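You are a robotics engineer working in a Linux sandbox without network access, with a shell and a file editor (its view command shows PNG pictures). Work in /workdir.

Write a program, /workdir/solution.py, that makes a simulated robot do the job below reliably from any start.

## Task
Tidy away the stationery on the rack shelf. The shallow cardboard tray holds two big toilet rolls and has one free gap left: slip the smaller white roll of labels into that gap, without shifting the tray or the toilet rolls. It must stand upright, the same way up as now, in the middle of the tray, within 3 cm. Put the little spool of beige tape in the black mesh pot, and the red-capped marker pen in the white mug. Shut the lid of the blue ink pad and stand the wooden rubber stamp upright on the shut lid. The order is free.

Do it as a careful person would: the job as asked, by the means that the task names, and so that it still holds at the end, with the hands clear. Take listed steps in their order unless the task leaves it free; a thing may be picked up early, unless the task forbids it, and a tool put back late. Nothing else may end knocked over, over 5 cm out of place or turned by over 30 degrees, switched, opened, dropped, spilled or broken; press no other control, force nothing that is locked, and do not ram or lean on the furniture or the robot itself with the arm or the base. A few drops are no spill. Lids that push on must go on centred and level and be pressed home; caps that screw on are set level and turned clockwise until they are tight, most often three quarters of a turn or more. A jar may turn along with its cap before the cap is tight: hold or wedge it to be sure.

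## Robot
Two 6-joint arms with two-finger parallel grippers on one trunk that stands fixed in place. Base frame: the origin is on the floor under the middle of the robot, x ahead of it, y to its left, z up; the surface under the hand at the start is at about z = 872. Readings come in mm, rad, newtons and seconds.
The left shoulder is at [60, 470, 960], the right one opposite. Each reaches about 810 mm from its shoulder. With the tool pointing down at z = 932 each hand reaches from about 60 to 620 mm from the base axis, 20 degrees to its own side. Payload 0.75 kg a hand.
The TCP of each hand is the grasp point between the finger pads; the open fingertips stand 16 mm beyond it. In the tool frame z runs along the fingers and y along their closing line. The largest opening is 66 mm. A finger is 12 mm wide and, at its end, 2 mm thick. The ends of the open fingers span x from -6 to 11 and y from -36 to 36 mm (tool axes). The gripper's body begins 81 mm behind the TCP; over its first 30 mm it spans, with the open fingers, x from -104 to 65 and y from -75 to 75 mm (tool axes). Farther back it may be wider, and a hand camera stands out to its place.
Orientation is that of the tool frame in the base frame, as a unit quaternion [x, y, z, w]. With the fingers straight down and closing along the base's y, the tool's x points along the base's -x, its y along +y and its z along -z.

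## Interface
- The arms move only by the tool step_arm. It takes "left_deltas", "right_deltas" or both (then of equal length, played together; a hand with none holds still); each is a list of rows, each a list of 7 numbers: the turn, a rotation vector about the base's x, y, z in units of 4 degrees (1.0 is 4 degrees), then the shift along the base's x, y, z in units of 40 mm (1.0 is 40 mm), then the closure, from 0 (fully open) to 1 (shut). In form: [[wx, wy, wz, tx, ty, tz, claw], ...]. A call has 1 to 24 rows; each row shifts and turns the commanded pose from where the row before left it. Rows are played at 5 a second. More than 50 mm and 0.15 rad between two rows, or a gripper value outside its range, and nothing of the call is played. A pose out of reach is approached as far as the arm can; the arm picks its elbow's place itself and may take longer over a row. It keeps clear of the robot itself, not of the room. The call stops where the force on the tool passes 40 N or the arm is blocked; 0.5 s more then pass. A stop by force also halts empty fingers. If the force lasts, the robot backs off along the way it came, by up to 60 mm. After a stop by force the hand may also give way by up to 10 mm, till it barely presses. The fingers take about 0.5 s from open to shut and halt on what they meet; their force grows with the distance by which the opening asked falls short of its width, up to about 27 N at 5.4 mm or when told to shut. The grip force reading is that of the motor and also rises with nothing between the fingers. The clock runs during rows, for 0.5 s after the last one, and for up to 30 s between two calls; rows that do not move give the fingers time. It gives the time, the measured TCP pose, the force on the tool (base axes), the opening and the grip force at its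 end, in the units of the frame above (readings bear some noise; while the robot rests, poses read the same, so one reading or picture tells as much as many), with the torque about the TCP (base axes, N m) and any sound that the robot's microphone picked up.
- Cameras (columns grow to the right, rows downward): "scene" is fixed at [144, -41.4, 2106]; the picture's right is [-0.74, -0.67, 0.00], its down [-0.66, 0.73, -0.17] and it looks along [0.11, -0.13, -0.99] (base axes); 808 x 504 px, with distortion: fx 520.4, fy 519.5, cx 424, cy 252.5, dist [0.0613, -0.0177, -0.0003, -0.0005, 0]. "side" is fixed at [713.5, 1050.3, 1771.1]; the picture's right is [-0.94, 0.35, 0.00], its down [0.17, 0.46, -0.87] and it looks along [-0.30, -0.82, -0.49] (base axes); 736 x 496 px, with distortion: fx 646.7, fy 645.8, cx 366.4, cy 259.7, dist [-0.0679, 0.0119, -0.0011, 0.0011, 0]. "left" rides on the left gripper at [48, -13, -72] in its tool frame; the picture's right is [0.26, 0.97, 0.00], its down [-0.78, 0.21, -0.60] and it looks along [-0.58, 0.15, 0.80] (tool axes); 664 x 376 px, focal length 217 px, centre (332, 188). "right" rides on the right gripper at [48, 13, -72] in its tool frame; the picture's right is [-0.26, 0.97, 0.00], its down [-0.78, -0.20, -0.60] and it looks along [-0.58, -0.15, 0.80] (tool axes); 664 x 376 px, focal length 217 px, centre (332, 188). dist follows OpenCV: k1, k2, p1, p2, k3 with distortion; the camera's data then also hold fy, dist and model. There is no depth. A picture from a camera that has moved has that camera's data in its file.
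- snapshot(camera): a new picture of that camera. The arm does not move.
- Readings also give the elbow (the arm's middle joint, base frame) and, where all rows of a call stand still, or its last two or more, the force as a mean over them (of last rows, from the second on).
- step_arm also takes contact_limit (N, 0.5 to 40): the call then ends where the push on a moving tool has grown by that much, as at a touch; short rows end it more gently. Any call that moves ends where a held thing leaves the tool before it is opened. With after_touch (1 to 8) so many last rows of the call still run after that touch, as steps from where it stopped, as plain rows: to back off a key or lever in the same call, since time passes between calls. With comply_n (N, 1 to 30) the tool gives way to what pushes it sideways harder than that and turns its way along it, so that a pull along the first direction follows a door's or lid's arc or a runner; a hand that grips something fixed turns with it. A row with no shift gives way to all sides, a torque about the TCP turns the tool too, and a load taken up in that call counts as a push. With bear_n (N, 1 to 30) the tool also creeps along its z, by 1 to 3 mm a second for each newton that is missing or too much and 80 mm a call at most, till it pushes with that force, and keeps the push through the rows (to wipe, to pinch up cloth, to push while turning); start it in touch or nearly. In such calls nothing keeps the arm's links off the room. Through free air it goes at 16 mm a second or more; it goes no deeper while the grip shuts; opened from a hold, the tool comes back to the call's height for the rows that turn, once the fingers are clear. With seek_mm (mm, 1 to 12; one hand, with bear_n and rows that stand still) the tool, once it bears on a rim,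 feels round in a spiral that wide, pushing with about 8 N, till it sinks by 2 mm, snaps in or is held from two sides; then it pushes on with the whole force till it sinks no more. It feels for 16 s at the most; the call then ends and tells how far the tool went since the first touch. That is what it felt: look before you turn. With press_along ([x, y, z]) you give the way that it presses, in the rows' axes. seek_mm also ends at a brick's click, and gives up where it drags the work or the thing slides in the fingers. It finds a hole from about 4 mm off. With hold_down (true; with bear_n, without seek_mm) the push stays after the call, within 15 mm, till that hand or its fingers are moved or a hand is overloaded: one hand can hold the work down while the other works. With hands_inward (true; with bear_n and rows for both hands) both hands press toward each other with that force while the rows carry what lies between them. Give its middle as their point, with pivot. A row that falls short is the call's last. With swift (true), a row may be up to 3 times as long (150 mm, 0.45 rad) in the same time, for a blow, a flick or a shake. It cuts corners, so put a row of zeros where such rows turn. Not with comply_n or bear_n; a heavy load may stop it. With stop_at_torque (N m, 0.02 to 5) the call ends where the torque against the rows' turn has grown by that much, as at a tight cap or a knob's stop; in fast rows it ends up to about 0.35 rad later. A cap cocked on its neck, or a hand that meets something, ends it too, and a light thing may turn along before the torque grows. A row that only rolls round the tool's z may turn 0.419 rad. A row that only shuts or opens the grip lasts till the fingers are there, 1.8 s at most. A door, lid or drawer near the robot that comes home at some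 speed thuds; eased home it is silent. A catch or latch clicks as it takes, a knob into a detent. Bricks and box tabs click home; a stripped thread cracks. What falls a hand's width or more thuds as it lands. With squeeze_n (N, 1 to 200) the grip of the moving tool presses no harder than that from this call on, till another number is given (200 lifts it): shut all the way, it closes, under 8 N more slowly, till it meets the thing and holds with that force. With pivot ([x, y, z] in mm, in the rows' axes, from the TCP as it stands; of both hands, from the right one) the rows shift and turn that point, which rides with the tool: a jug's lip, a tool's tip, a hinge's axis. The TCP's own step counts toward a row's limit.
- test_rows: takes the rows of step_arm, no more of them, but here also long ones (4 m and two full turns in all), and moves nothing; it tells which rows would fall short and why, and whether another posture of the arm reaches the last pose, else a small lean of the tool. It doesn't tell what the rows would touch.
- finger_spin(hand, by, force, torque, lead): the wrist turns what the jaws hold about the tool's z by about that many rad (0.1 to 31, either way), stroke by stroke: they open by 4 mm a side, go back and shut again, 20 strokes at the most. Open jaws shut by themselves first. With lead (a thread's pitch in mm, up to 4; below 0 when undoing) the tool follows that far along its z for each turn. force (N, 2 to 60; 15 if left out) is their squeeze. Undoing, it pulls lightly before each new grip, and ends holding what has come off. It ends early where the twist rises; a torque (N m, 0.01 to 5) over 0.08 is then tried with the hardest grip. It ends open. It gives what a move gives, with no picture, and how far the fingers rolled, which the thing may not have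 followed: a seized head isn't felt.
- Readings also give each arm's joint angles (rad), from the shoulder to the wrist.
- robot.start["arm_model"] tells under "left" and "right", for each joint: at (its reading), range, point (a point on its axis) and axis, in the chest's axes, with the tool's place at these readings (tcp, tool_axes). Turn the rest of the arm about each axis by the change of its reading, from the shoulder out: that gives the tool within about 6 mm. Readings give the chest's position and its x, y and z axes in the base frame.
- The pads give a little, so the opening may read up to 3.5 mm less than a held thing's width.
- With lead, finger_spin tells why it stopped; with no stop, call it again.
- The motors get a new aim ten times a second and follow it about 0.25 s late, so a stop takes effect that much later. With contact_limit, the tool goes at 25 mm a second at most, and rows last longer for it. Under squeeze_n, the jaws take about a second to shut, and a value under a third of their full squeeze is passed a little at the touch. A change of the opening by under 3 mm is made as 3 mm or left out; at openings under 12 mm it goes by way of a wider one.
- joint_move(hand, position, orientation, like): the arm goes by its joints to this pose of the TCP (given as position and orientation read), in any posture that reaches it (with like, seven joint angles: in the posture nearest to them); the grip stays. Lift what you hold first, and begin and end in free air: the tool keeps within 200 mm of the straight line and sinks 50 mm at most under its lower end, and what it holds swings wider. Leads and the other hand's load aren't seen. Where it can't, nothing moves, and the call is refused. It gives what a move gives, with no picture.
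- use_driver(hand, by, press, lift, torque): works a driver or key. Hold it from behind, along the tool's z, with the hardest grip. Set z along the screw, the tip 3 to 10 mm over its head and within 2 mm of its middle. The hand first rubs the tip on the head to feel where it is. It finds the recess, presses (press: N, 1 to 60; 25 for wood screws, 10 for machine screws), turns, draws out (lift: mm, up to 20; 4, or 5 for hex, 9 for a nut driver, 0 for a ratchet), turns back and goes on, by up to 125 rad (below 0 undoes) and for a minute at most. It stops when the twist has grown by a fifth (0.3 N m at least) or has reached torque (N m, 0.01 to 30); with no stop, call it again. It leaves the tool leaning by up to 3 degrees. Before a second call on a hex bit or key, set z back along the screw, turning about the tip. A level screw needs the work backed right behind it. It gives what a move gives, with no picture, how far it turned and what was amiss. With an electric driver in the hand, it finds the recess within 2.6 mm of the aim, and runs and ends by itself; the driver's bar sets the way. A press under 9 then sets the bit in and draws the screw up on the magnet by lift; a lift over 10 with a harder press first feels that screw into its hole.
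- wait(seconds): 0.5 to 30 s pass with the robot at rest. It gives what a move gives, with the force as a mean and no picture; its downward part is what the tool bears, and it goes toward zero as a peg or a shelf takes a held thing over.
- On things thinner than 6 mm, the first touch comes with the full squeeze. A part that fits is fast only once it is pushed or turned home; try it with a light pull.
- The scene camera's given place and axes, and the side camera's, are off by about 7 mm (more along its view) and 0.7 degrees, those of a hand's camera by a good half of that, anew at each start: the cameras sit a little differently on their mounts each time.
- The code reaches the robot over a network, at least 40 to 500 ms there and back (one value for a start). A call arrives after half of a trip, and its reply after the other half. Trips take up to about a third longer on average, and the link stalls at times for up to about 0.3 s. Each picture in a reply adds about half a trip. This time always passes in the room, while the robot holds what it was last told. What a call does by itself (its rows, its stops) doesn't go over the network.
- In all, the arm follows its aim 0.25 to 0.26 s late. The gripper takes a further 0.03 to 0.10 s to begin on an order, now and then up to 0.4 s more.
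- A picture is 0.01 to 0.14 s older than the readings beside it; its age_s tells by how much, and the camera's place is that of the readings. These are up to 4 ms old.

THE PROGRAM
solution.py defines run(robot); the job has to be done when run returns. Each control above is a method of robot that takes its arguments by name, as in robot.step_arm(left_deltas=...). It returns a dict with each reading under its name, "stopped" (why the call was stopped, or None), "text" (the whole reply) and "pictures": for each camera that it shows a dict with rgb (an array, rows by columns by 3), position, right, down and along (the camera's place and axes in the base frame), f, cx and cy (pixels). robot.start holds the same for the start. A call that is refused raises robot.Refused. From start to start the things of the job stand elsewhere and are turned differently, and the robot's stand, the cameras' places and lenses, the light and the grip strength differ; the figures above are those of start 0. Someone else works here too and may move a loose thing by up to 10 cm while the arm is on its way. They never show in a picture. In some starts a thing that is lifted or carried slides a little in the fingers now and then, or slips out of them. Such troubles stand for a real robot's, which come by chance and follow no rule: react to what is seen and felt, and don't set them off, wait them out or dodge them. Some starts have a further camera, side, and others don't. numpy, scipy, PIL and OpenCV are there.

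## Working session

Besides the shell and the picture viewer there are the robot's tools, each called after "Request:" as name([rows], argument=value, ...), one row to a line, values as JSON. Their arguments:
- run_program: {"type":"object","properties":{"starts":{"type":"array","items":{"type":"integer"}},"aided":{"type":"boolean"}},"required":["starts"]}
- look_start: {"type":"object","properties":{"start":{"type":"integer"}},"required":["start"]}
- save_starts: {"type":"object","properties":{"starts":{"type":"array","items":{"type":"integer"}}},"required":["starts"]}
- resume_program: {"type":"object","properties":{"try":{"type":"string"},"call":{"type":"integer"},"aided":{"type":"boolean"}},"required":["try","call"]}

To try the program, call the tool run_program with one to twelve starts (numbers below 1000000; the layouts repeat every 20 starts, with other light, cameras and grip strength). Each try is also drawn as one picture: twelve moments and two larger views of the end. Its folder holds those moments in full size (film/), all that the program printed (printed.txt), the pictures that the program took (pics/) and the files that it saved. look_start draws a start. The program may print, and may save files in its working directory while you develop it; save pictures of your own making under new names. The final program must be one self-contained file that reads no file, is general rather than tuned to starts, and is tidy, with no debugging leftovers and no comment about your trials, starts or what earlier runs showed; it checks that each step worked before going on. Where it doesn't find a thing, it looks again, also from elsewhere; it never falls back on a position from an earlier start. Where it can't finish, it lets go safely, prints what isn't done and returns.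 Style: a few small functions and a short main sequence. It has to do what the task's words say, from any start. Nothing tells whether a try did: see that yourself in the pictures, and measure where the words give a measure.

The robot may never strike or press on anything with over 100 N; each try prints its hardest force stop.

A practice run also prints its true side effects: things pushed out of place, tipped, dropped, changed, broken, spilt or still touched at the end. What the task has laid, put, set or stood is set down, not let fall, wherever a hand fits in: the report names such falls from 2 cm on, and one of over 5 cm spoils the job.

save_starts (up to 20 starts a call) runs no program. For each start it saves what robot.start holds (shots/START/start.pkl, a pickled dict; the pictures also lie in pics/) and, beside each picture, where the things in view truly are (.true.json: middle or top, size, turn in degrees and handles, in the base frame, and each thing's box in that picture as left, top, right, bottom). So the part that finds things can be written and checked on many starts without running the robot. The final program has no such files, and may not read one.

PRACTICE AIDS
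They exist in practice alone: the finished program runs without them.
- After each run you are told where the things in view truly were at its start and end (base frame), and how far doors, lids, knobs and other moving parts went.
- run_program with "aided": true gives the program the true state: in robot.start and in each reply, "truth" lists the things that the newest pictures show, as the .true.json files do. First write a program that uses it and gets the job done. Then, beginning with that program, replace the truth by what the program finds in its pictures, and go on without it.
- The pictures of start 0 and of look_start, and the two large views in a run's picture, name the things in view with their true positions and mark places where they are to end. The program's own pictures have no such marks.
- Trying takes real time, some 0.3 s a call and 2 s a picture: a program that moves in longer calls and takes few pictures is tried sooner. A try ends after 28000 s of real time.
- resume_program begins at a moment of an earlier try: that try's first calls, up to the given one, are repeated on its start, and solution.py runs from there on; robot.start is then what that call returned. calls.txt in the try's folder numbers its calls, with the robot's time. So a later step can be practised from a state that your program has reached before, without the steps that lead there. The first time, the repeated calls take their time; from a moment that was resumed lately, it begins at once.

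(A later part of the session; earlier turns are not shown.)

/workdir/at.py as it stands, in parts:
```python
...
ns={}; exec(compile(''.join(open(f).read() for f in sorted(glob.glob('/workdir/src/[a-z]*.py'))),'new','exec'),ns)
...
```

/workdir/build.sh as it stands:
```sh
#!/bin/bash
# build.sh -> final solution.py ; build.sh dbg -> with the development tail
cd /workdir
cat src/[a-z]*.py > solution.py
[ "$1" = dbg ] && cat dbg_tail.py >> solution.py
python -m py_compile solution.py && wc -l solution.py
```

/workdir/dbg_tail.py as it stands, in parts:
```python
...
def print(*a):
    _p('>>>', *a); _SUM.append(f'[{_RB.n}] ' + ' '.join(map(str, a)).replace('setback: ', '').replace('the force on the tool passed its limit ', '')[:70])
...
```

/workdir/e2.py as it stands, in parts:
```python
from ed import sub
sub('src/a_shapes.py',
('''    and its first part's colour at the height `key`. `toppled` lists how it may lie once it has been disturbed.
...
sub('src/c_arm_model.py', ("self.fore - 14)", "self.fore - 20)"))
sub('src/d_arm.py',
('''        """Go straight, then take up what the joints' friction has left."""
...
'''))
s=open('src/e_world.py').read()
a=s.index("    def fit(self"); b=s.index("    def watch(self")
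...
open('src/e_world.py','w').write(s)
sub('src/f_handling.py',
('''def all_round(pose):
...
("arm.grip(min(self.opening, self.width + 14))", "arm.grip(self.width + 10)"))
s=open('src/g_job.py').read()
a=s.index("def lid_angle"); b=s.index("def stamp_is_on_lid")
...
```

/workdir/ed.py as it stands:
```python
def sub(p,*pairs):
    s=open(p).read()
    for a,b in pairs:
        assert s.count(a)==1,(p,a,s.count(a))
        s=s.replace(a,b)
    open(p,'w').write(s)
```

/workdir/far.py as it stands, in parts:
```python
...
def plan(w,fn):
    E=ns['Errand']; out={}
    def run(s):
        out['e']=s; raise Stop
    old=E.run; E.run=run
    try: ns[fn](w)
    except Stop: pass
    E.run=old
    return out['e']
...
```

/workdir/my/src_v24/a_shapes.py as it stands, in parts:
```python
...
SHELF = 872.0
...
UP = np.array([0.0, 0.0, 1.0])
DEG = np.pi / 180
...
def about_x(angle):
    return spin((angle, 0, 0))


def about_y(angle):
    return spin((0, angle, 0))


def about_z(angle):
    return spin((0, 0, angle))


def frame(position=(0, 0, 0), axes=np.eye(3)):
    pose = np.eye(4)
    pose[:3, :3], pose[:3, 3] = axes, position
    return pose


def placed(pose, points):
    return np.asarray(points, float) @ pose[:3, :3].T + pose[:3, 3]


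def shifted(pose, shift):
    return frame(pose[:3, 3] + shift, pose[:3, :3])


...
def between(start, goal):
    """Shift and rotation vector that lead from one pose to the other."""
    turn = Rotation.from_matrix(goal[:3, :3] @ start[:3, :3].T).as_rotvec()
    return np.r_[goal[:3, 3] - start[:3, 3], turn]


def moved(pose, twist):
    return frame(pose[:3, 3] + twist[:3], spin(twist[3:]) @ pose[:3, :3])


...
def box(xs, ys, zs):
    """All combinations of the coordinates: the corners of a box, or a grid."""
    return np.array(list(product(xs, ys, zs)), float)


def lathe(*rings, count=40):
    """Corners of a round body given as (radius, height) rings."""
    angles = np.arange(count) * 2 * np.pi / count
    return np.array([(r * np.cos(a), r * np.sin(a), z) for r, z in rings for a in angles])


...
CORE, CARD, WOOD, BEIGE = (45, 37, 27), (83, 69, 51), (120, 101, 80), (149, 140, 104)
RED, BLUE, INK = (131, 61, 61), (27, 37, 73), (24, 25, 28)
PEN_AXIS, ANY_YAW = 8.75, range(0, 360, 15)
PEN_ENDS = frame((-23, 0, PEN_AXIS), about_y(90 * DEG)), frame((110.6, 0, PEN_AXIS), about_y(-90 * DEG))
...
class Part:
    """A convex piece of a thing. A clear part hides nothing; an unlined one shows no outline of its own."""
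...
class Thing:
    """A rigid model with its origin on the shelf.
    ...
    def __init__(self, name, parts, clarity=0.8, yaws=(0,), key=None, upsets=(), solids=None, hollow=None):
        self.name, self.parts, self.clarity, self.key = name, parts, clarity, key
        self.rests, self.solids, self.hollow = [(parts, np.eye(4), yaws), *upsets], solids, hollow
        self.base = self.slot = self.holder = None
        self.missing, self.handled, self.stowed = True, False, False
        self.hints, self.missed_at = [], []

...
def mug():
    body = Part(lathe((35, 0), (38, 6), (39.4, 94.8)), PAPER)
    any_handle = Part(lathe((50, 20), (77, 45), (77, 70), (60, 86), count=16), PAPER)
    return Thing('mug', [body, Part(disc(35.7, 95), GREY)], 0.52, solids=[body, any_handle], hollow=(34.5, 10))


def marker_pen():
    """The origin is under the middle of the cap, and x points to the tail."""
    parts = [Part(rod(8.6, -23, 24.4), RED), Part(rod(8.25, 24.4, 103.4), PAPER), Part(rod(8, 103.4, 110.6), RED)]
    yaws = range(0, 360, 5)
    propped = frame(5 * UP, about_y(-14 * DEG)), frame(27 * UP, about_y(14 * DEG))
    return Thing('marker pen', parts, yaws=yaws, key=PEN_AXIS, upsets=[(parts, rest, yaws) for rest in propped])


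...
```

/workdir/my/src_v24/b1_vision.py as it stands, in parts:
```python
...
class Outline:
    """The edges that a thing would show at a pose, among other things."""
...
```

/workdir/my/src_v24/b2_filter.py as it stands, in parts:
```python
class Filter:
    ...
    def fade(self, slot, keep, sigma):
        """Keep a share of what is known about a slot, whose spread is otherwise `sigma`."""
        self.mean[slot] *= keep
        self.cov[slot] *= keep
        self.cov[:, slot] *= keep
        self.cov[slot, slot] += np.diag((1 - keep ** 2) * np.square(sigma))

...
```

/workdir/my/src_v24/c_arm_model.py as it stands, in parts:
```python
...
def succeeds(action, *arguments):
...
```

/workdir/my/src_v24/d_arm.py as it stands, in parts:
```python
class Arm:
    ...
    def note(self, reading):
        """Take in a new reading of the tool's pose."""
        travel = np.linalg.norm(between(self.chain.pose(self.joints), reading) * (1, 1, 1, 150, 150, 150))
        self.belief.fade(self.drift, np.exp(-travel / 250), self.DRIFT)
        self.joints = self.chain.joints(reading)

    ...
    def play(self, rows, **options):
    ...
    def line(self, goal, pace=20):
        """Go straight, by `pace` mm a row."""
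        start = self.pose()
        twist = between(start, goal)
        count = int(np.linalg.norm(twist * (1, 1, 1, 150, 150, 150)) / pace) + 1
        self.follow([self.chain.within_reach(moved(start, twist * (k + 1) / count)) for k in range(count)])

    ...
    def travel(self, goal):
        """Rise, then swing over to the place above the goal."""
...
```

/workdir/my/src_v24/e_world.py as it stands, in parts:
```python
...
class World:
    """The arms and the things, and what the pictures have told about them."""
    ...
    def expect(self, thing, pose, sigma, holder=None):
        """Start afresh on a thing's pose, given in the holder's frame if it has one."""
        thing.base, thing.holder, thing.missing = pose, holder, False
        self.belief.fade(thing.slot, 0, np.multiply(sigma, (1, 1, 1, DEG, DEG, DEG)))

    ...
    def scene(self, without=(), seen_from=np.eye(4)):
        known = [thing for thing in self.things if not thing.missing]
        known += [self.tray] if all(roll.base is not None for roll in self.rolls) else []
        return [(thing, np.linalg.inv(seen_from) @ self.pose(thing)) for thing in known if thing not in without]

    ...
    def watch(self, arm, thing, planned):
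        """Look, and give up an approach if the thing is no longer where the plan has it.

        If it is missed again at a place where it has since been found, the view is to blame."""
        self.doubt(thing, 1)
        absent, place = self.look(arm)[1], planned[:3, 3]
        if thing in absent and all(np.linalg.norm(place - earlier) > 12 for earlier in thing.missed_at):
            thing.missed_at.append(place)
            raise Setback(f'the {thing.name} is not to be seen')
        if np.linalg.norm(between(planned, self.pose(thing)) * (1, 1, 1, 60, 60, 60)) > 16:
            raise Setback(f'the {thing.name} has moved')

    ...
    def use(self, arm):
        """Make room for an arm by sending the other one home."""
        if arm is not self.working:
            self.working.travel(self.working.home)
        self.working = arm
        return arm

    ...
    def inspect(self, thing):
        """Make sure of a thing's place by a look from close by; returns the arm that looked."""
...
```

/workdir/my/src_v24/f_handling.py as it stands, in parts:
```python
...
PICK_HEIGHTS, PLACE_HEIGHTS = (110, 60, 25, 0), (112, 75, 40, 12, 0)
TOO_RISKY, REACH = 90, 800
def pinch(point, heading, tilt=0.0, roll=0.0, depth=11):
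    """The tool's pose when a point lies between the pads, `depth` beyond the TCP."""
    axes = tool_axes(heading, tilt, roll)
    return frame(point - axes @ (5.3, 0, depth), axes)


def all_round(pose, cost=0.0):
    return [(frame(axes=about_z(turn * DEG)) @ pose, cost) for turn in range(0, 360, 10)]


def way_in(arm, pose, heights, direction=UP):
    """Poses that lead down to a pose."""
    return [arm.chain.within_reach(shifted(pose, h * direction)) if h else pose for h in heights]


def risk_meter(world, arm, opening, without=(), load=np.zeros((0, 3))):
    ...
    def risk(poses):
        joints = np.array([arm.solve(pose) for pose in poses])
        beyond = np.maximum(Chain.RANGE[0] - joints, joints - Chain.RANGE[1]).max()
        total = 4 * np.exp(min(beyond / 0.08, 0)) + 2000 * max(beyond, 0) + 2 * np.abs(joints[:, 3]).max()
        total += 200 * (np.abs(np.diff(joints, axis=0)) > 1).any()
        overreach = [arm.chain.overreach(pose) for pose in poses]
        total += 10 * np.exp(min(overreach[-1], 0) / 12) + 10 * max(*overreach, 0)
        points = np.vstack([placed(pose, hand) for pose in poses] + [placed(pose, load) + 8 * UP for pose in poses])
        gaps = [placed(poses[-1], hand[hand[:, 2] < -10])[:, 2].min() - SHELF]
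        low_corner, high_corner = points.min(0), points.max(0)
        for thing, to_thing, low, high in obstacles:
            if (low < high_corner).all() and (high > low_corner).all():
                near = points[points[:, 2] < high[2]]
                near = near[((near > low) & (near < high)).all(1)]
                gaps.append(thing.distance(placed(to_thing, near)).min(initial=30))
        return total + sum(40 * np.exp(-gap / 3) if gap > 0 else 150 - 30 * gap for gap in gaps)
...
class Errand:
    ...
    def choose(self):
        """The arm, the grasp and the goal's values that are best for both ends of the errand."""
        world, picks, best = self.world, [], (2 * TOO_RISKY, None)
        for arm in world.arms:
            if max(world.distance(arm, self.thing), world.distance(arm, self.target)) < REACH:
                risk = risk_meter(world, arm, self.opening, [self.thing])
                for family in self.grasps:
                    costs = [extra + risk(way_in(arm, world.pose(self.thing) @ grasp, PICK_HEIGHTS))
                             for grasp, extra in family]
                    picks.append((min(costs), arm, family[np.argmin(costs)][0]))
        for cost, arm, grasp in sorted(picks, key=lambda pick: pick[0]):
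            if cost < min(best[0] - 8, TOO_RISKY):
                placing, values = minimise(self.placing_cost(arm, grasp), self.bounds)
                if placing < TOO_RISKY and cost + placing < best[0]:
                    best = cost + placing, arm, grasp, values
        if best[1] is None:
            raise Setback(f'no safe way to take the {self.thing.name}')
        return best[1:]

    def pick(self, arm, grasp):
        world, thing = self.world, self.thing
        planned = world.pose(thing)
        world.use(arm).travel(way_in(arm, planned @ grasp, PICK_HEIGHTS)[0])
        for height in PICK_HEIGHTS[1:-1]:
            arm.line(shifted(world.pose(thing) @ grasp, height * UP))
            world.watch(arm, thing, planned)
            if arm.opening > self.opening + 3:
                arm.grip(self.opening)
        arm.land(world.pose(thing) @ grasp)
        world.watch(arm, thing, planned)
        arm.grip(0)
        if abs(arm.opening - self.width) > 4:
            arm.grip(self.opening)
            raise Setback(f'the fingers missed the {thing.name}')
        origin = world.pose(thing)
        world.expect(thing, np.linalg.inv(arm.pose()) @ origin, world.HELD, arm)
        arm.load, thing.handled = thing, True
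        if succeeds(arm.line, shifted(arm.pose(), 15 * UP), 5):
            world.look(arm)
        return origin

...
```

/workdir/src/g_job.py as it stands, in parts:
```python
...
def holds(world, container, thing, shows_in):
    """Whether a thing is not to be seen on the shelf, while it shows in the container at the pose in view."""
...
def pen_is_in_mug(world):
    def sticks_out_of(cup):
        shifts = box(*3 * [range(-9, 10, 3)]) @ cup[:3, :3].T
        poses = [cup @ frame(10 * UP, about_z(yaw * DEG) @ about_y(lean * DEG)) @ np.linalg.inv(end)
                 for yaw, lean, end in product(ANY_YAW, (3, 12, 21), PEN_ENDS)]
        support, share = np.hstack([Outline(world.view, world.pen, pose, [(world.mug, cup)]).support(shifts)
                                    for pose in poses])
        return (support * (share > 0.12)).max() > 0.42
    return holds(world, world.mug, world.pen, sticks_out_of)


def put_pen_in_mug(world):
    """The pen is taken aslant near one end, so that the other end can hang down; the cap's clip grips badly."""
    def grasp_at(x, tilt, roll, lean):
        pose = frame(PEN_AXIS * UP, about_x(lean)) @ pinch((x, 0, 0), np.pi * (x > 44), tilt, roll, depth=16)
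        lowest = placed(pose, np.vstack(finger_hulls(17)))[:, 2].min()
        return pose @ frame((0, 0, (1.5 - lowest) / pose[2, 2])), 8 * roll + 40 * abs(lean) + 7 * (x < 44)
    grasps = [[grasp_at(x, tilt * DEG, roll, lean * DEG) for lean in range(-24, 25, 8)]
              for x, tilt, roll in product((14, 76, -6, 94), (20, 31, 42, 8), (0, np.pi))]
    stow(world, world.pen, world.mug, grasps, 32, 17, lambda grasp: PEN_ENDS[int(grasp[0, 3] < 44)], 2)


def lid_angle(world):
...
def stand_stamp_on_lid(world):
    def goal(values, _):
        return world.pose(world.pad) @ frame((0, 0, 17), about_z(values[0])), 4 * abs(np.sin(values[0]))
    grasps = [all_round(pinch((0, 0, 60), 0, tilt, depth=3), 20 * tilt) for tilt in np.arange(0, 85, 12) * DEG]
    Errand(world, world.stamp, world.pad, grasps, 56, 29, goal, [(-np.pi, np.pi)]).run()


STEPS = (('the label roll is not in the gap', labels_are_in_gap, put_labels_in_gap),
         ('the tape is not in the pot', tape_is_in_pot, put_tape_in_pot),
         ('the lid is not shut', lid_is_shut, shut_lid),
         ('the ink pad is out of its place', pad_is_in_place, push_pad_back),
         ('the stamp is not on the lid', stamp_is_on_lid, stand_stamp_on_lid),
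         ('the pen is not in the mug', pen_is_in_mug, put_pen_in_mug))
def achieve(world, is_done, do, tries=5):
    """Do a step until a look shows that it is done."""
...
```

```bash
cd /workdir && cat my/mode_resume.py; cat ed.py; sed -n 240,250p runs/025_start126/calls.txt | cut -c1-100; grep -n "slipped\|DROP" runs/025_start134/dbg.txt | head -12 | cut -c1-80;  grep -E "^ *\[(3[34][0-9])\]" runs/025_start134/dbg.txt | cut -c1-90;  grep -E "^ *\[(3[23][0-9]|34[0-3])\]" runs/025_start136/dbg.txt | cut -c1-90
```

```text
def mode(rb):
    rb.start = _pk.load(open('/workdir/runs/010_start8/log.pkl','rb'))[0]
    w = World(rb)
    for arm in w.arms: arm.play([[0]*7])
    w.working = w.left
    w.pad_place = frame((309,147,SHELF), about_z(-131*DEG))
    w.pad.base = w.pad_place; w.labels.stowed = w.tape.stowed = True
    succeeds(w.sweep, [w.pad, w.stamp, w.pot, *w.rolls])
    print([c for c, a, b in STEPS[2:5] if not achieve(w, a, b)])
def sub(p,*pairs):
    s=open(p).read()
    for a,b in pairs:
        assert s.count(a)==1,(p,a,s.count(a))
        s=s.replace(a,b)
    open(p,'w').write(s)
240 571.6 s step_arm
241 573.5 s step_arm
242 576.0 s step_arm
243 577.3 s step_arm
244 578.7 s step_arm
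245 580.5 s step_arm
246 582.7 s step_arm
247 584.9 s step_arm
248 585.2 s snapshot
249 592.0 s step_arm
250 592.3 s snapshot
33:>>> DROP label [ 396. -266. 1011.]
34:>>> setback: the label roll has slipped out of the fingers
111:>>> DROP tape  [ 526.  -25. 1050.]
113:>>> setback: the tape spool has slipped out of the fingers
166:>>> DROP stamp [ 365.  108. 1068.]
168:>>> setback: the stamp has slipped out of the fingers
258:>>> setback: the marker pen has slipped out of the fingers
285:>>> DROP marke [ 557. -505. 1041.]
287:>>> setback: the marker pen has slipped out of the fingers
314:>>> setback: the marker pen has slipped out of the fingers
[330] r3 [ 625. -469.  892.] w32 1s: mark .62/1.0
   [331] grip 0 -> 15.5
[333] r3 [ 624. -469.  903.] w16 2s: mark .59/.6 !mug -.06/.5
   [334] t=714.5 stopped in row 5 (right hand): the held thing left the tool; the commande
   [335] grip 12.0 -> 11.9
   [338] grip 66.0 -> 66.0
[340] r3 [ 583. -593. 1039.] w66 3s: mug .53/1.0
[342] r3 [ 583. -593. 1046.] w66 4s: mug .54/1.0
[344] r3 [ 492. -541. 1118.] w66 12s: toil .72/.6 mug .53/.9 mark .81/1.0
[346] r3 [ 598. -496. 1045.] w66 1s: mug .54/.5 mark .76/1.0
[347] r3 [ 598. -496. 1045.] w66 1s: mug .54/.5 mark .76/1.0
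[349] r3 [ 460. -333. 1078.] w66 1s: toil .64/.9 toil .78/.4 labe .72/.5 mug .68/.3 mesh .
[322] r3 [ 230. -658. 1121.] w66 4s: 
[325] r3 [ 280. -280. 1114.] w66 13s: toil .79/.9 toil .72/.3 ink  .69/.4@0 labe .61/.6 mu
[327] r3 [ 210. -420. 1119.] w66 11s: toil .76/.3 mug .31/1.0
[329] r3 [ 420.  -91. 1113.] w66 20s: toil .74/.4 toil .75/.8 ink  .64/.3@0 labe .60/.7 me
[331] r3 [ 202. -198. 1121.] w66 14s: toil .72/.9 toil .54/.5 ink  .83/.5@0 labe .62/1.0 m
[333] r3 [ 277.  -70. 1115.] w66 13s: toil .64/.9 ink  .84/.6@0 labe .59/.8 mesh .46/.5 st
[336] l3 [ 434.  131. 1112.] w66 7s: ink  .70/.7@0 mesh .61/1.0 stam .86/1.0
[338] l3 [ 197.   39. 1121.] w66 9s: ink  .87/.9@0 mesh .55/.3 stam .86/1.0
[340] l3 [ 309.  130. 1116.] w66 7s: ink  .89/.7@0 stam .84/.6
[343] r3 [ 700. -432. 1062.] w66 3s: mug .40/.4 mark .71/.6
```

```bash
cd /workdir && export OMP_NUM_THREADS=1; python - <<'E'
from ed import sub
sub('src/f_handling.py',
("""        gaps = [placed(poses[-1], hand[hand[:, 2] < -10])[:, 2].min() - SHELF]
""","""        heights = placed(poses[-1], hand)[:, 2] - SHELF
        total += 10 * max(-heights.min(), 0) ** 2
        gaps = [heights[hand[:, 2] < -10].min()]
"""),
('''        """The arm, the grasp and the goal's values that are best for both ends of the errand."""
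        world, picks, best = self.world, [], (2 * TOO_RISKY, None)
''','''        """The arm, the grasp and the goal's values that are best for both ends of the errand.

        A pose of the tool that has been tried in vain is less welcome the next time."""
        def stale(pose):
            return sum(12 * np.exp(-apart(pose, earlier, 150) / 40) for earlier in self.thing.tried)
        world, picks, best = self.world, [], (2 * TOO_RISKY, None)
'''),
("""                    costs = [extra + risk(way_in(arm, world.pose(self.thing) @ grasp, PICK_HEIGHTS))
                             for grasp, extra in family]
""","""                    poses = [(world.pose(self.thing) @ grasp, extra) for grasp, extra in family]
                    costs = [extra + stale(pose) + risk(way_in(arm, pose, PICK_HEIGHTS)) for pose, extra in poses]
"""),
("""        planned = world.pose(thing)
        world.use(arm).travel(way_in(arm, planned @ grasp, PICK_HEIGHTS)[0])
""","""        planned = world.pose(thing)
        thing.tried.append(planned @ grasp)
        world.use(arm).travel(way_in(arm, planned @ grasp, PICK_HEIGHTS)[0])
"""))
sub('src/a_shapes.py',
("""def moved(pose, twist):""",'''def apart(start, goal, lever):
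    """How far apart two poses are, with a turn counted at the end of a lever."""
    return np.linalg.norm(between(start, goal) * (1, 1, 1, lever, lever, lever))


def moved(pose, twist):'''),
("self.hints, self.missed_at = [], []","self.hints, self.missed_at, self.tried = [], [], []"),
("""def marker_pen():""","""def mug_handle(yaw):
    loop = lathe((25.5, -7), (29, -3.5), (29, 3.5), (25.5, 7), count=20)
    pose = frame(axes=about_z(yaw)) @ frame((47, 0, 55), about_x(90 * DEG))
    return Thing('handle', [Part(placed(pose, loop), SHADED)])


def marker_pen():"""),
("RED, BLUE, INK = (131, 61, 61), (27, 37, 73), (24, 25, 28)","RED, BLUE, INK, SHADED = (131, 61, 61), (27, 37, 73), (24, 25, 28), (130, 131, 129)"))
sub('src/d_arm.py',
("""        travel = np.linalg.norm(between(self.chain.pose(self.joints), reading) * (1, 1, 1, 150, 150, 150))
        self.belief.fade(self.drift, np.exp(-travel / 250), self.DRIFT)
""","""        self.belief.fade(self.drift, np.exp(-apart(self.chain.pose(self.joints), reading, 150) / 250), self.DRIFT)
"""),
("""        twist = between(start, goal)
        count = int(np.linalg.norm(twist * (1, 1, 1, 150, 150, 150)) / pace) + 1
""","""        twist, count = between(start, goal), int(apart(start, goal, 150) / pace) + 1
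"""))
sub('src/e_world.py',
("np.linalg.norm(between(planned, self.pose(thing)) * (1, 1, 1, 60, 60, 60)) > 16","apart(planned, self.pose(thing), 60) > 16"))
sub('src/g_job.py',
('''    def sticks_out_of(cup):
        shifts = box(*3 * [range(-9, 10, 3)]) @ cup[:3, :3].T
        poses = [cup @ frame(10 * UP, about_z(yaw * DEG) @ about_y(lean * DEG)) @ np.linalg.inv(end)
                 for yaw, lean, end in product(ANY_YAW, (3, 12, 21), PEN_ENDS)]
        support, share = np.hstack([Outline(world.view, world.pen, pose, [(world.mug, cup)]).support(shifts)
                                    for pose in poses])
        return (support * (share > 0.12)).max() > 0.42
    return holds(world, world.mug, world.pen, sticks_out_of)
''','''    def shown_at(cup, poses, shifts, in_view):
        """The pose in the mug's frame that the picture bears out best, if any."""
        best = 0.42, None
        for pose in poses:
            outline = Outline(world.view, world.pen, cup @ pose, [(world.mug, cup)])
            support, share = outline.support(shifts @ cup[:3, :3].T)
            scores = support * (share > in_view)
            best = max(best, (scores.max(), shifted(pose, shifts[scores.argmax()])), key=lambda item: item[0])
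        return best[1]

    def sticks_out_of(cup):
        across_rim = [frame(95 * UP, about_z(yaw * DEG)) @ frame((-44, 0, 0)) for yaw in range(0, 360, 8)]
        pose = shown_at(cup, across_rim, box(*2 * [range(-36, 37, 3)], [0]), 0.4)
        if pose is not None:
            world.expect(world.pen, world.pose(world.mug) @ pose, (5, 5, 2, 5, 5, 8))
            return False
        standing = [frame(10 * UP, about_z(yaw * DEG) @ about_y(lean * DEG)) @ np.linalg.inv(end)
                    for yaw, lean, end in product(ANY_YAW, (3, 12, 21), PEN_ENDS)]
        return shown_at(cup, standing, box(*3 * [range(-9, 10, 3)]), 0.12) is not None
    return holds(world, world.mug, world.pen, sticks_out_of)


def find_handle(world):
    """Narrow the room that is kept for the mug's handle to the sides where a look leaves it possible."""
    camera = world.inspect(world.mug).camera()
    cup, others = np.linalg.inv(camera) @ world.pose(world.mug), world.scene((), camera)
    handles = [mug_handle(yaw * DEG) for yaw in range(0, 360, 6)]
    support, share = np.hstack([Outline(world.view, handle, cup, others).support() for handle in handles])
    scores = np.where(share > 0.3, support, 0.2)
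    possible = [handle.parts[0] for handle, score in zip(handles, scores) if score > 0.7 * scores.max()]
    world.mug.solids = [world.mug.parts[0], *possible]
'''),
('''              for x, tilt, roll in product((14, 76, -6, 94), (20, 31, 42, 8), (0, np.pi))]
''','''              for x, tilt, roll in product((14, 76, -6, 94), (20, 31, 42, 8), (0, np.pi))]
    if world.pen.handled and apart(world.pose(world.pen), world.pose(world.mug), 0) < 190:
        find_handle(world)
'''))
E
cat > my/mode.py <<'E'
def mode(rb):
    import os
    st = os.getcwd()
    rb.start = _pk.load(open('/workdir/runs/'+open('/workdir/my/from.txt').read().strip()+'/log.pkl','rb'))[0]
    w = World(rb)
    for arm in w.arms: arm.play([[0]*7])
    w.working = w.left
    w.use(w.right)
    for t in (w.labels, w.tape, w.stamp, w.pad, w.pot): t.stowed = True
    w.pen.handled = True; w.pen.base = frame((600, -500, SHELF))
    succeeds(w.sweep, [w.mug, *w.rolls])
    print([c for c, a, b in STEPS[5:] if not achieve(w, a, b)])
E
echo 025_start126 > my/from.txt; ./build.sh dbg; awk 'length>120' src/*.py; python far.py; cat smoke.py
```

```text
1425 solution.py
025_start134 220 thing [359. 254. 885.] x [-0.59 -0.81 -0.  ] target [354.  99. 872.] [393.0, -521.0, 881.0]
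    45 left [305. 293. 889.] [ 0.45 -0.14 -0.88] over -346 lowest tip -1.7
    69 left [305. 293. 889.] [ 0.27 -0.38 -0.88] over -345 lowest tip -1.6
    113 left [305. 293. 891.] [ 0.3  -0.01 -0.95] over -304 lowest tip -1.6
"""replays a log through the present source as far as the calls agree in kind"""
import sys,glob,traceback
from replay import *
src=''.join(open(f).read() for f in sorted(glob.glob('/workdir/src/[a-z]*.py')))
def hook(ns,w,arm,n,T): print(n,end=' ',flush=True)
try: replay(sys.argv[1],hook,int(sys.argv[2]),src)
except AssertionError as e: print('diverged',e)Traceback (most recent call last):
  File "new", line 577, in play
AttributeError: type object 'R' has no attribute 'step_arm'

During handling of the above exception, another exception occurred:

Traceback (most recent call last):
  File "/workdir/far.py", line 32, in <module>
    e=plan(w,fn); P=picks(e); p=w.pose(e.thing)
  File "/workdir/far.py", line 16, in plan
    try: ns[fn](w)
         ~~~~~~^^^
  File "new", line 1190, in put_pen_in_mug
  File "new", line 1172, in find_handle
  File "new", line 911, in inspect
  File "new", line 663, in travel
  File "new", line 606, in follow
  File "new", line 578, in play
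AttributeError: type object 'R' has no attribute 'Refused'
```

```bash
cd /workdir && export OMP_NUM_THREADS=1; python - <<'E'
from ed import sub
sub('src/g_job.py',
("""    grasps = [all_round(pinch((0, 0, 60), 0, tilt, depth=3), 20 * tilt) for tilt in np.arange(0, 85, 12) * DEG]
""","""    grasps = [all_round(pinch((0, 0, 60), 0, tilt * DEG, roll, depth=3), 0.35 * tilt + 4 * roll)
              for tilt, roll in product(range(0, 85, 12), (0, np.pi))]
"""))
sub('far.py',("""    old=E.run; E.run=run
""","""    old=E.run; E.run=run; ns['find_handle']=lambda w:None
"""))
E
python far.py | head -4; ./build.sh dbg
```

```text
025_start134 220 thing [359. 254. 885.] x [-0.59 -0.81 -0.  ] target [354.  99. 872.] [393.0, -521.0, 881.0]
    36 left [313. 288. 894.] [ 0.36 -0.26 -0.9 ] over -335 lowest tip 3.2
    38 left [314. 287. 893.] [ 0.2  -0.15 -0.97] over -293 lowest tip 3.2
    42 left [314. 286. 892.] [ 0.03 -0.02 -1.  ] over -253 lowest tip 3.8
1426 solution.py
```

Request:
resume_program(try="025_start126", call=246, aided=true)

```text
start 126: the program ran to its end; ended at 684 s after 49 calls; force stops 0; side effects: label roll was dropped, not set down; label roll was let fall 7 cm into its place; picture: runs/026_start126/film.png
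truly, at the start (base frame, mm): label roll middle [340.0, -343.0, 898.0], turned 94.0 degrees; delivery tray top [470.0, -314.0, 876.0], turned -90.0 degrees; tape roll on its spool middle [274.0, -203.0, 893.0], turned 38.0 degrees; pen pot middle [540.0, -62.0, 921.0], turned -112.0 degrees; marker pen middle [405.0, -551.0, 881.0], turned -83.0 degrees; mug middle [497.0, -558.0, 919.0], turned 109.0 degrees; ink pad lid middle [358.0, 71.0, 916.0], turned to 100.2 degrees (shut 0.0, open 180.0); rubber stamp middle [303.0, -54.0, 911.0], turned 4.0 degrees; ink pad middle [367.0, 23.0, 879.0], turned 11.0 degrees; toilet roll middle [470.0, -224.0, 925.0], turned -90.0 degrees; toilet roll middle [470.0, -404.0, 925.0], turned -90.0 degrees; cardboard tray middle [470.0, -314.0, 887.0], turned -90.0 degrees; day pad pack middle [660.0, -314.0, 914.0], turned -87.0 degrees; long pad pack middle [659.0, -171.0, 913.0], turned -92.0 degrees
truly, at the end (base frame, mm): label roll middle [454.0, -313.0, 902.0], turned -114.0 degrees; delivery tray top [470.0, -314.0, 876.0], turned -90.0 degrees; tape roll on its spool middle [538.0, -69.0, 896.0], turned -75.0 degrees; pen pot middle [540.0, -62.0, 921.0], turned -112.0 degrees; marker pen middle [502.0, -574.0, 946.0], turned 65.0 degrees; mug middle [497.0, -558.0, 919.0], turned 109.0 degrees; ink pad lid middle [369.0, 20.0, 887.0], turned to -0.0 degrees (shut 0.0, open 180.0); rubber stamp middle [370.0, 21.0, 928.0], turned 13.0 degrees; ink pad middle [369.0, 20.0, 879.0], turned 11.0 degrees; toilet roll middle [470.0, -404.0, 925.0], turned -90.0 degrees; bench scale tare button middle [719.0, -590.0, 891.0], slid to -0.0 (shut 0.0, open 2.0); cardboard tray middle [470.0, -314.0, 887.0], turned -90.0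 degrees; bench scale middle [805.0, -535.0, 881.0], turned -90.0 degrees; day pad pack middle [660.0, -314.0, 914.0], turned -87.0 degrees; scanner power switch middle [792.0, -734.0, 904.0], turned to -10.0 degrees (shut -10.0, open 10.0); day pad pack middle [731.0, -320.0, 913.0], turned -88.0 degrees
truly, parts that move: ink pad lid turns from 0 (shut) to 180 (open) degrees: 100.2 at the start, -0 to 100.2 on the way, -0 at the end; bench scale tare button slides from 0 (shut) to 2 (open) mm: -0 at the start, -0 to -0 on the way, -0 at the end; scanner power switch turns from -10 (shut) to 10 (open) degrees: -10 at the start, -10 to -10 on the way, -10 at the end
[49] [] | real 91
```

```bash
cd /workdir && echo 025_start134 > my/from.txt; grep -n -A4 "DROP marke" runs/025_start136/dbg.txt | cut -c1-80;  grep -A7 "DROP marke" runs/025_start136/dbg.txt | grep "grip 66" | head -1
```

```text
233:>>> DROP marke [ 612. -577. 1040.]
234-   [244] t=499.0 heard: thud
235->>> setback: the marker pen has slipped out of the fingers
236->>> setback: the marker pen has to be taken again
237-   [247] grip 12.0 -> 12.0
   [249] grip 66.0 -> 66.0
```

Request:
resume_program(try="025_start134", call=338, aided=true)

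```text
start 134: the program ran to its end; ended at 819 s after 50 calls; force stops 3, the hardest at 50 N; side effects: stamp tipped; stamp was dropped, not set down; label roll was dropped, not set down; label roll was let fall 7 cm into its place; picture: runs/027_start134/film.png
truly, at the start (base frame, mm): label roll middle [293.0, -306.0, 898.0], turned 34.0 degrees; delivery tray top [457.0, -262.0, 876.0], turned -95.0 degrees; tape roll on its spool middle [318.0, -171.0, 893.0], turned -159.0 degrees; pen pot middle [526.0, -30.0, 921.0], turned -90.0 degrees; marker pen middle [393.0, -521.0, 881.0], turned -172.0 degrees; mug middle [559.0, -592.0, 919.0], turned -133.0 degrees; ink pad lid middle [317.0, 70.0, 916.0], turned to 100.2 degrees (shut 0.0, open 180.0); rubber stamp middle [303.0, -81.0, 911.0], turned -76.0 degrees; ink pad middle [357.0, 98.0, 879.0], turned 125.0 degrees; toilet roll middle [464.0, -172.0, 925.0], turned -95.0 degrees; toilet roll middle [450.0, -352.0, 925.0], turned -95.0 degrees; cardboard tray middle [457.0, -262.0, 887.0], turned -95.0 degrees; family pad pack middle [595.0, 285.0, 924.0], turned -93.0 degrees; day pad pack middle [636.0, -250.0, 914.0], turned -87.0 degrees
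truly, at the end (base frame, mm): label roll middle [441.0, -261.0, 902.0], turned 34.0 degrees; delivery tray top [457.0, -262.0, 876.0], turned -95.0 degrees; tape roll on its spool middle [521.0, -23.0, 896.0], turned -81.0 degrees; pen pot middle [526.0, -30.0, 921.0], turned -90.0 degrees; marker pen middle [570.0, -599.0, 946.0], turned -86.0 degrees; mug middle [559.0, -592.0, 919.0], turned -133.0 degrees; ink pad lid middle [357.0, 97.0, 887.0], turned to -0.0 degrees (shut 0.0, open 180.0); rubber stamp middle [329.0, 274.0, 888.0], turned 52.0 degrees; ink pad middle [357.0, 97.0, 879.0], turned 124.0 degrees; bench scale tare button middle [719.0, -590.0, 891.0], slid to -0.0 (shut 0.0, open 2.0); bench scale middle [805.0, -535.0, 881.0], turned -90.0 degrees; toilet roll middle [450.0, -352.0, 925.0], turned -95.0 degrees; scanner power switch middle [792.0, -734.0, 904.0], turned to -10.0 degrees (shut -10.0, open 10.0); barcode scanner middle [836.0, -705.0, 959.0], turned -102.0 degrees; day pad pack middle [636.0, -250.0, 914.0], turned -87.0 degrees; day pad pack middle [707.0, -256.0, 913.0], turned -88.0 degrees
truly, parts that move: ink pad lid turns from 0 (shut) to 180 (open) degrees: 100.2 at the start, -0 to 100.2 on the way, -0 at the end; bench scale tare button slides from 0 (shut) to 2 (open) mm: -0 at the start, -0 to -0 on the way, -0 at the end; scanner power switch turns from -10 (shut) to 10 (open) degrees: -10 at the start, -10 to -10 on the way, -10 at the end; black flask flip lid turns from 0 (shut) to 125 (open) degrees: 0.5 at the start, 0.5 to 0.5 on the way, 0.5 at the end; green flask flip lid turns from 0 (shut) to 125 (open) degrees: 0.6 at the start, 0.6 to 0.6 on the way, 0.6 at the end
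[50] [] | real 92
```

```bash
cd /workdir && grep -A7 "DROP stamp" runs/025_start134/dbg.txt | cut -c1-80; cp my/mode.py my/mode_pen.py; cat > my/mode.py <<'E'
def mode(rb):
    rb.start = _pk.load(open('/workdir/runs/025_start134/log.pkl','rb'))[0]
    w = World(rb)
    for arm in w.arms: arm.play([[0]*7])
    w.working = w.left
    w.pad_place = frame((357,97,SHELF), about_z(124*DEG))
    w.pad.base = w.pad_place; w.labels.stowed = w.tape.stowed = w.pen.stowed = True
    w.stamp.handled = True; w.stamp.base = frame((350, 110, SHELF))
    succeeds(w.sweep, [w.pad, w.stamp, w.pot, *w.rolls])
    print([c for c, a, b in STEPS[4:5] if not achieve(w, a, b)])
E
```

```text
>>> DROP stamp [ 365.  108. 1068.]
   [172] t=370.0 heard: thud
>>> setback: the stamp has slipped out of the fingers
>>> setback: the stamp has to be taken again
   [175] grip 12.0 -> 11.9
   [176] grip 66.0 -> 66.0
[178] l3 [ 344.  115. 1040.] w66 19s: toil .56/.5 ink  .85/1.0@0 mesh .45/1.0
        T stam [329. 274. 888.] tilt 89/4 err [  33.5 -161.6  190.1] | ink  [357
```

Request:
resume_program(try="025_start134", call=176, aided=true)

```text
start 134: the program ran to its end; ended at 523 s after 66 calls; force stops 0; side effects: stamp was dropped, not set down; label roll was dropped, not set down; label roll was let fall 7 cm into its place; picture: runs/028_start134/film.png
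truly, at the start (base frame, mm): label roll middle [293.0, -306.0, 898.0], turned 34.0 degrees; delivery tray top [457.0, -262.0, 876.0], turned -95.0 degrees; tape roll on its spool middle [318.0, -171.0, 893.0], turned -159.0 degrees; pen pot middle [526.0, -30.0, 921.0], turned -90.0 degrees; marker pen middle [393.0, -521.0, 881.0], turned -172.0 degrees; mug middle [559.0, -592.0, 919.0], turned -133.0 degrees; ink pad lid middle [317.0, 70.0, 916.0], turned to 100.2 degrees (shut 0.0, open 180.0); rubber stamp middle [303.0, -81.0, 911.0], turned -76.0 degrees; ink pad middle [357.0, 98.0, 879.0], turned 125.0 degrees; toilet roll middle [464.0, -172.0, 925.0], turned -95.0 degrees; toilet roll middle [450.0, -352.0, 925.0], turned -95.0 degrees; cardboard tray middle [457.0, -262.0, 887.0], turned -95.0 degrees; family pad pack middle [595.0, 285.0, 924.0], turned -93.0 degrees; day pad pack middle [636.0, -250.0, 914.0], turned -87.0 degrees
truly, at the end (base frame, mm): label roll middle [441.0, -261.0, 902.0], turned 34.0 degrees; delivery tray top [457.0, -262.0, 876.0], turned -95.0 degrees; tape roll on its spool middle [521.0, -23.0, 896.0], turned -81.0 degrees; pen pot middle [526.0, -30.0, 921.0], turned -90.0 degrees; marker pen middle [393.0, -521.0, 881.0], turned -172.0 degrees; mug middle [559.0, -592.0, 919.0], turned -133.0 degrees; ink pad lid middle [357.0, 97.0, 887.0], turned to -0.0 degrees (shut 0.0, open 180.0); rubber stamp middle [359.0, 99.0, 928.0], turned -56.0 degrees; ink pad middle [357.0, 97.0, 879.0], turned 124.0 degrees; toilet roll middle [450.0, -352.0, 925.0], turned -95.0 degrees; toilet roll middle [464.0, -172.0, 925.0], turned -95.0 degrees; night pad pack middle [651.0, 88.0, 912.0], turned -87.0 degrees; family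 pad pack middle [595.0, 285.0, 924.0], turned -93.0 degrees; long pad pack middle [635.0, -106.0, 913.0], turned -92.0 degrees; cardboard tray middle [457.0, -262.0, 887.0], turned -95.0 degrees; night pad pack middle [717.0, 80.0, 912.0], turned -89.0 degrees
truly, parts that move: ink pad lid turns from 0 (shut) to 180 (open) degrees: 100.2 at the start, -0 to 100.2 on the way, -0 at the end; bench scale tare button slides from 0 (shut) to 2 (open) mm: -0 at the start, -0 to -0 on the way, -0 at the end
[66] [] | real 142
```

```bash
cd /workdir && mv my/mode.py my/mode_stamp.py; cp -r src my/src_v28; ./build.sh dbg; ls my/mode.py
```

```text
1426 solution.py
ls: cannot access 'my/mode.py': No such file or directory
```

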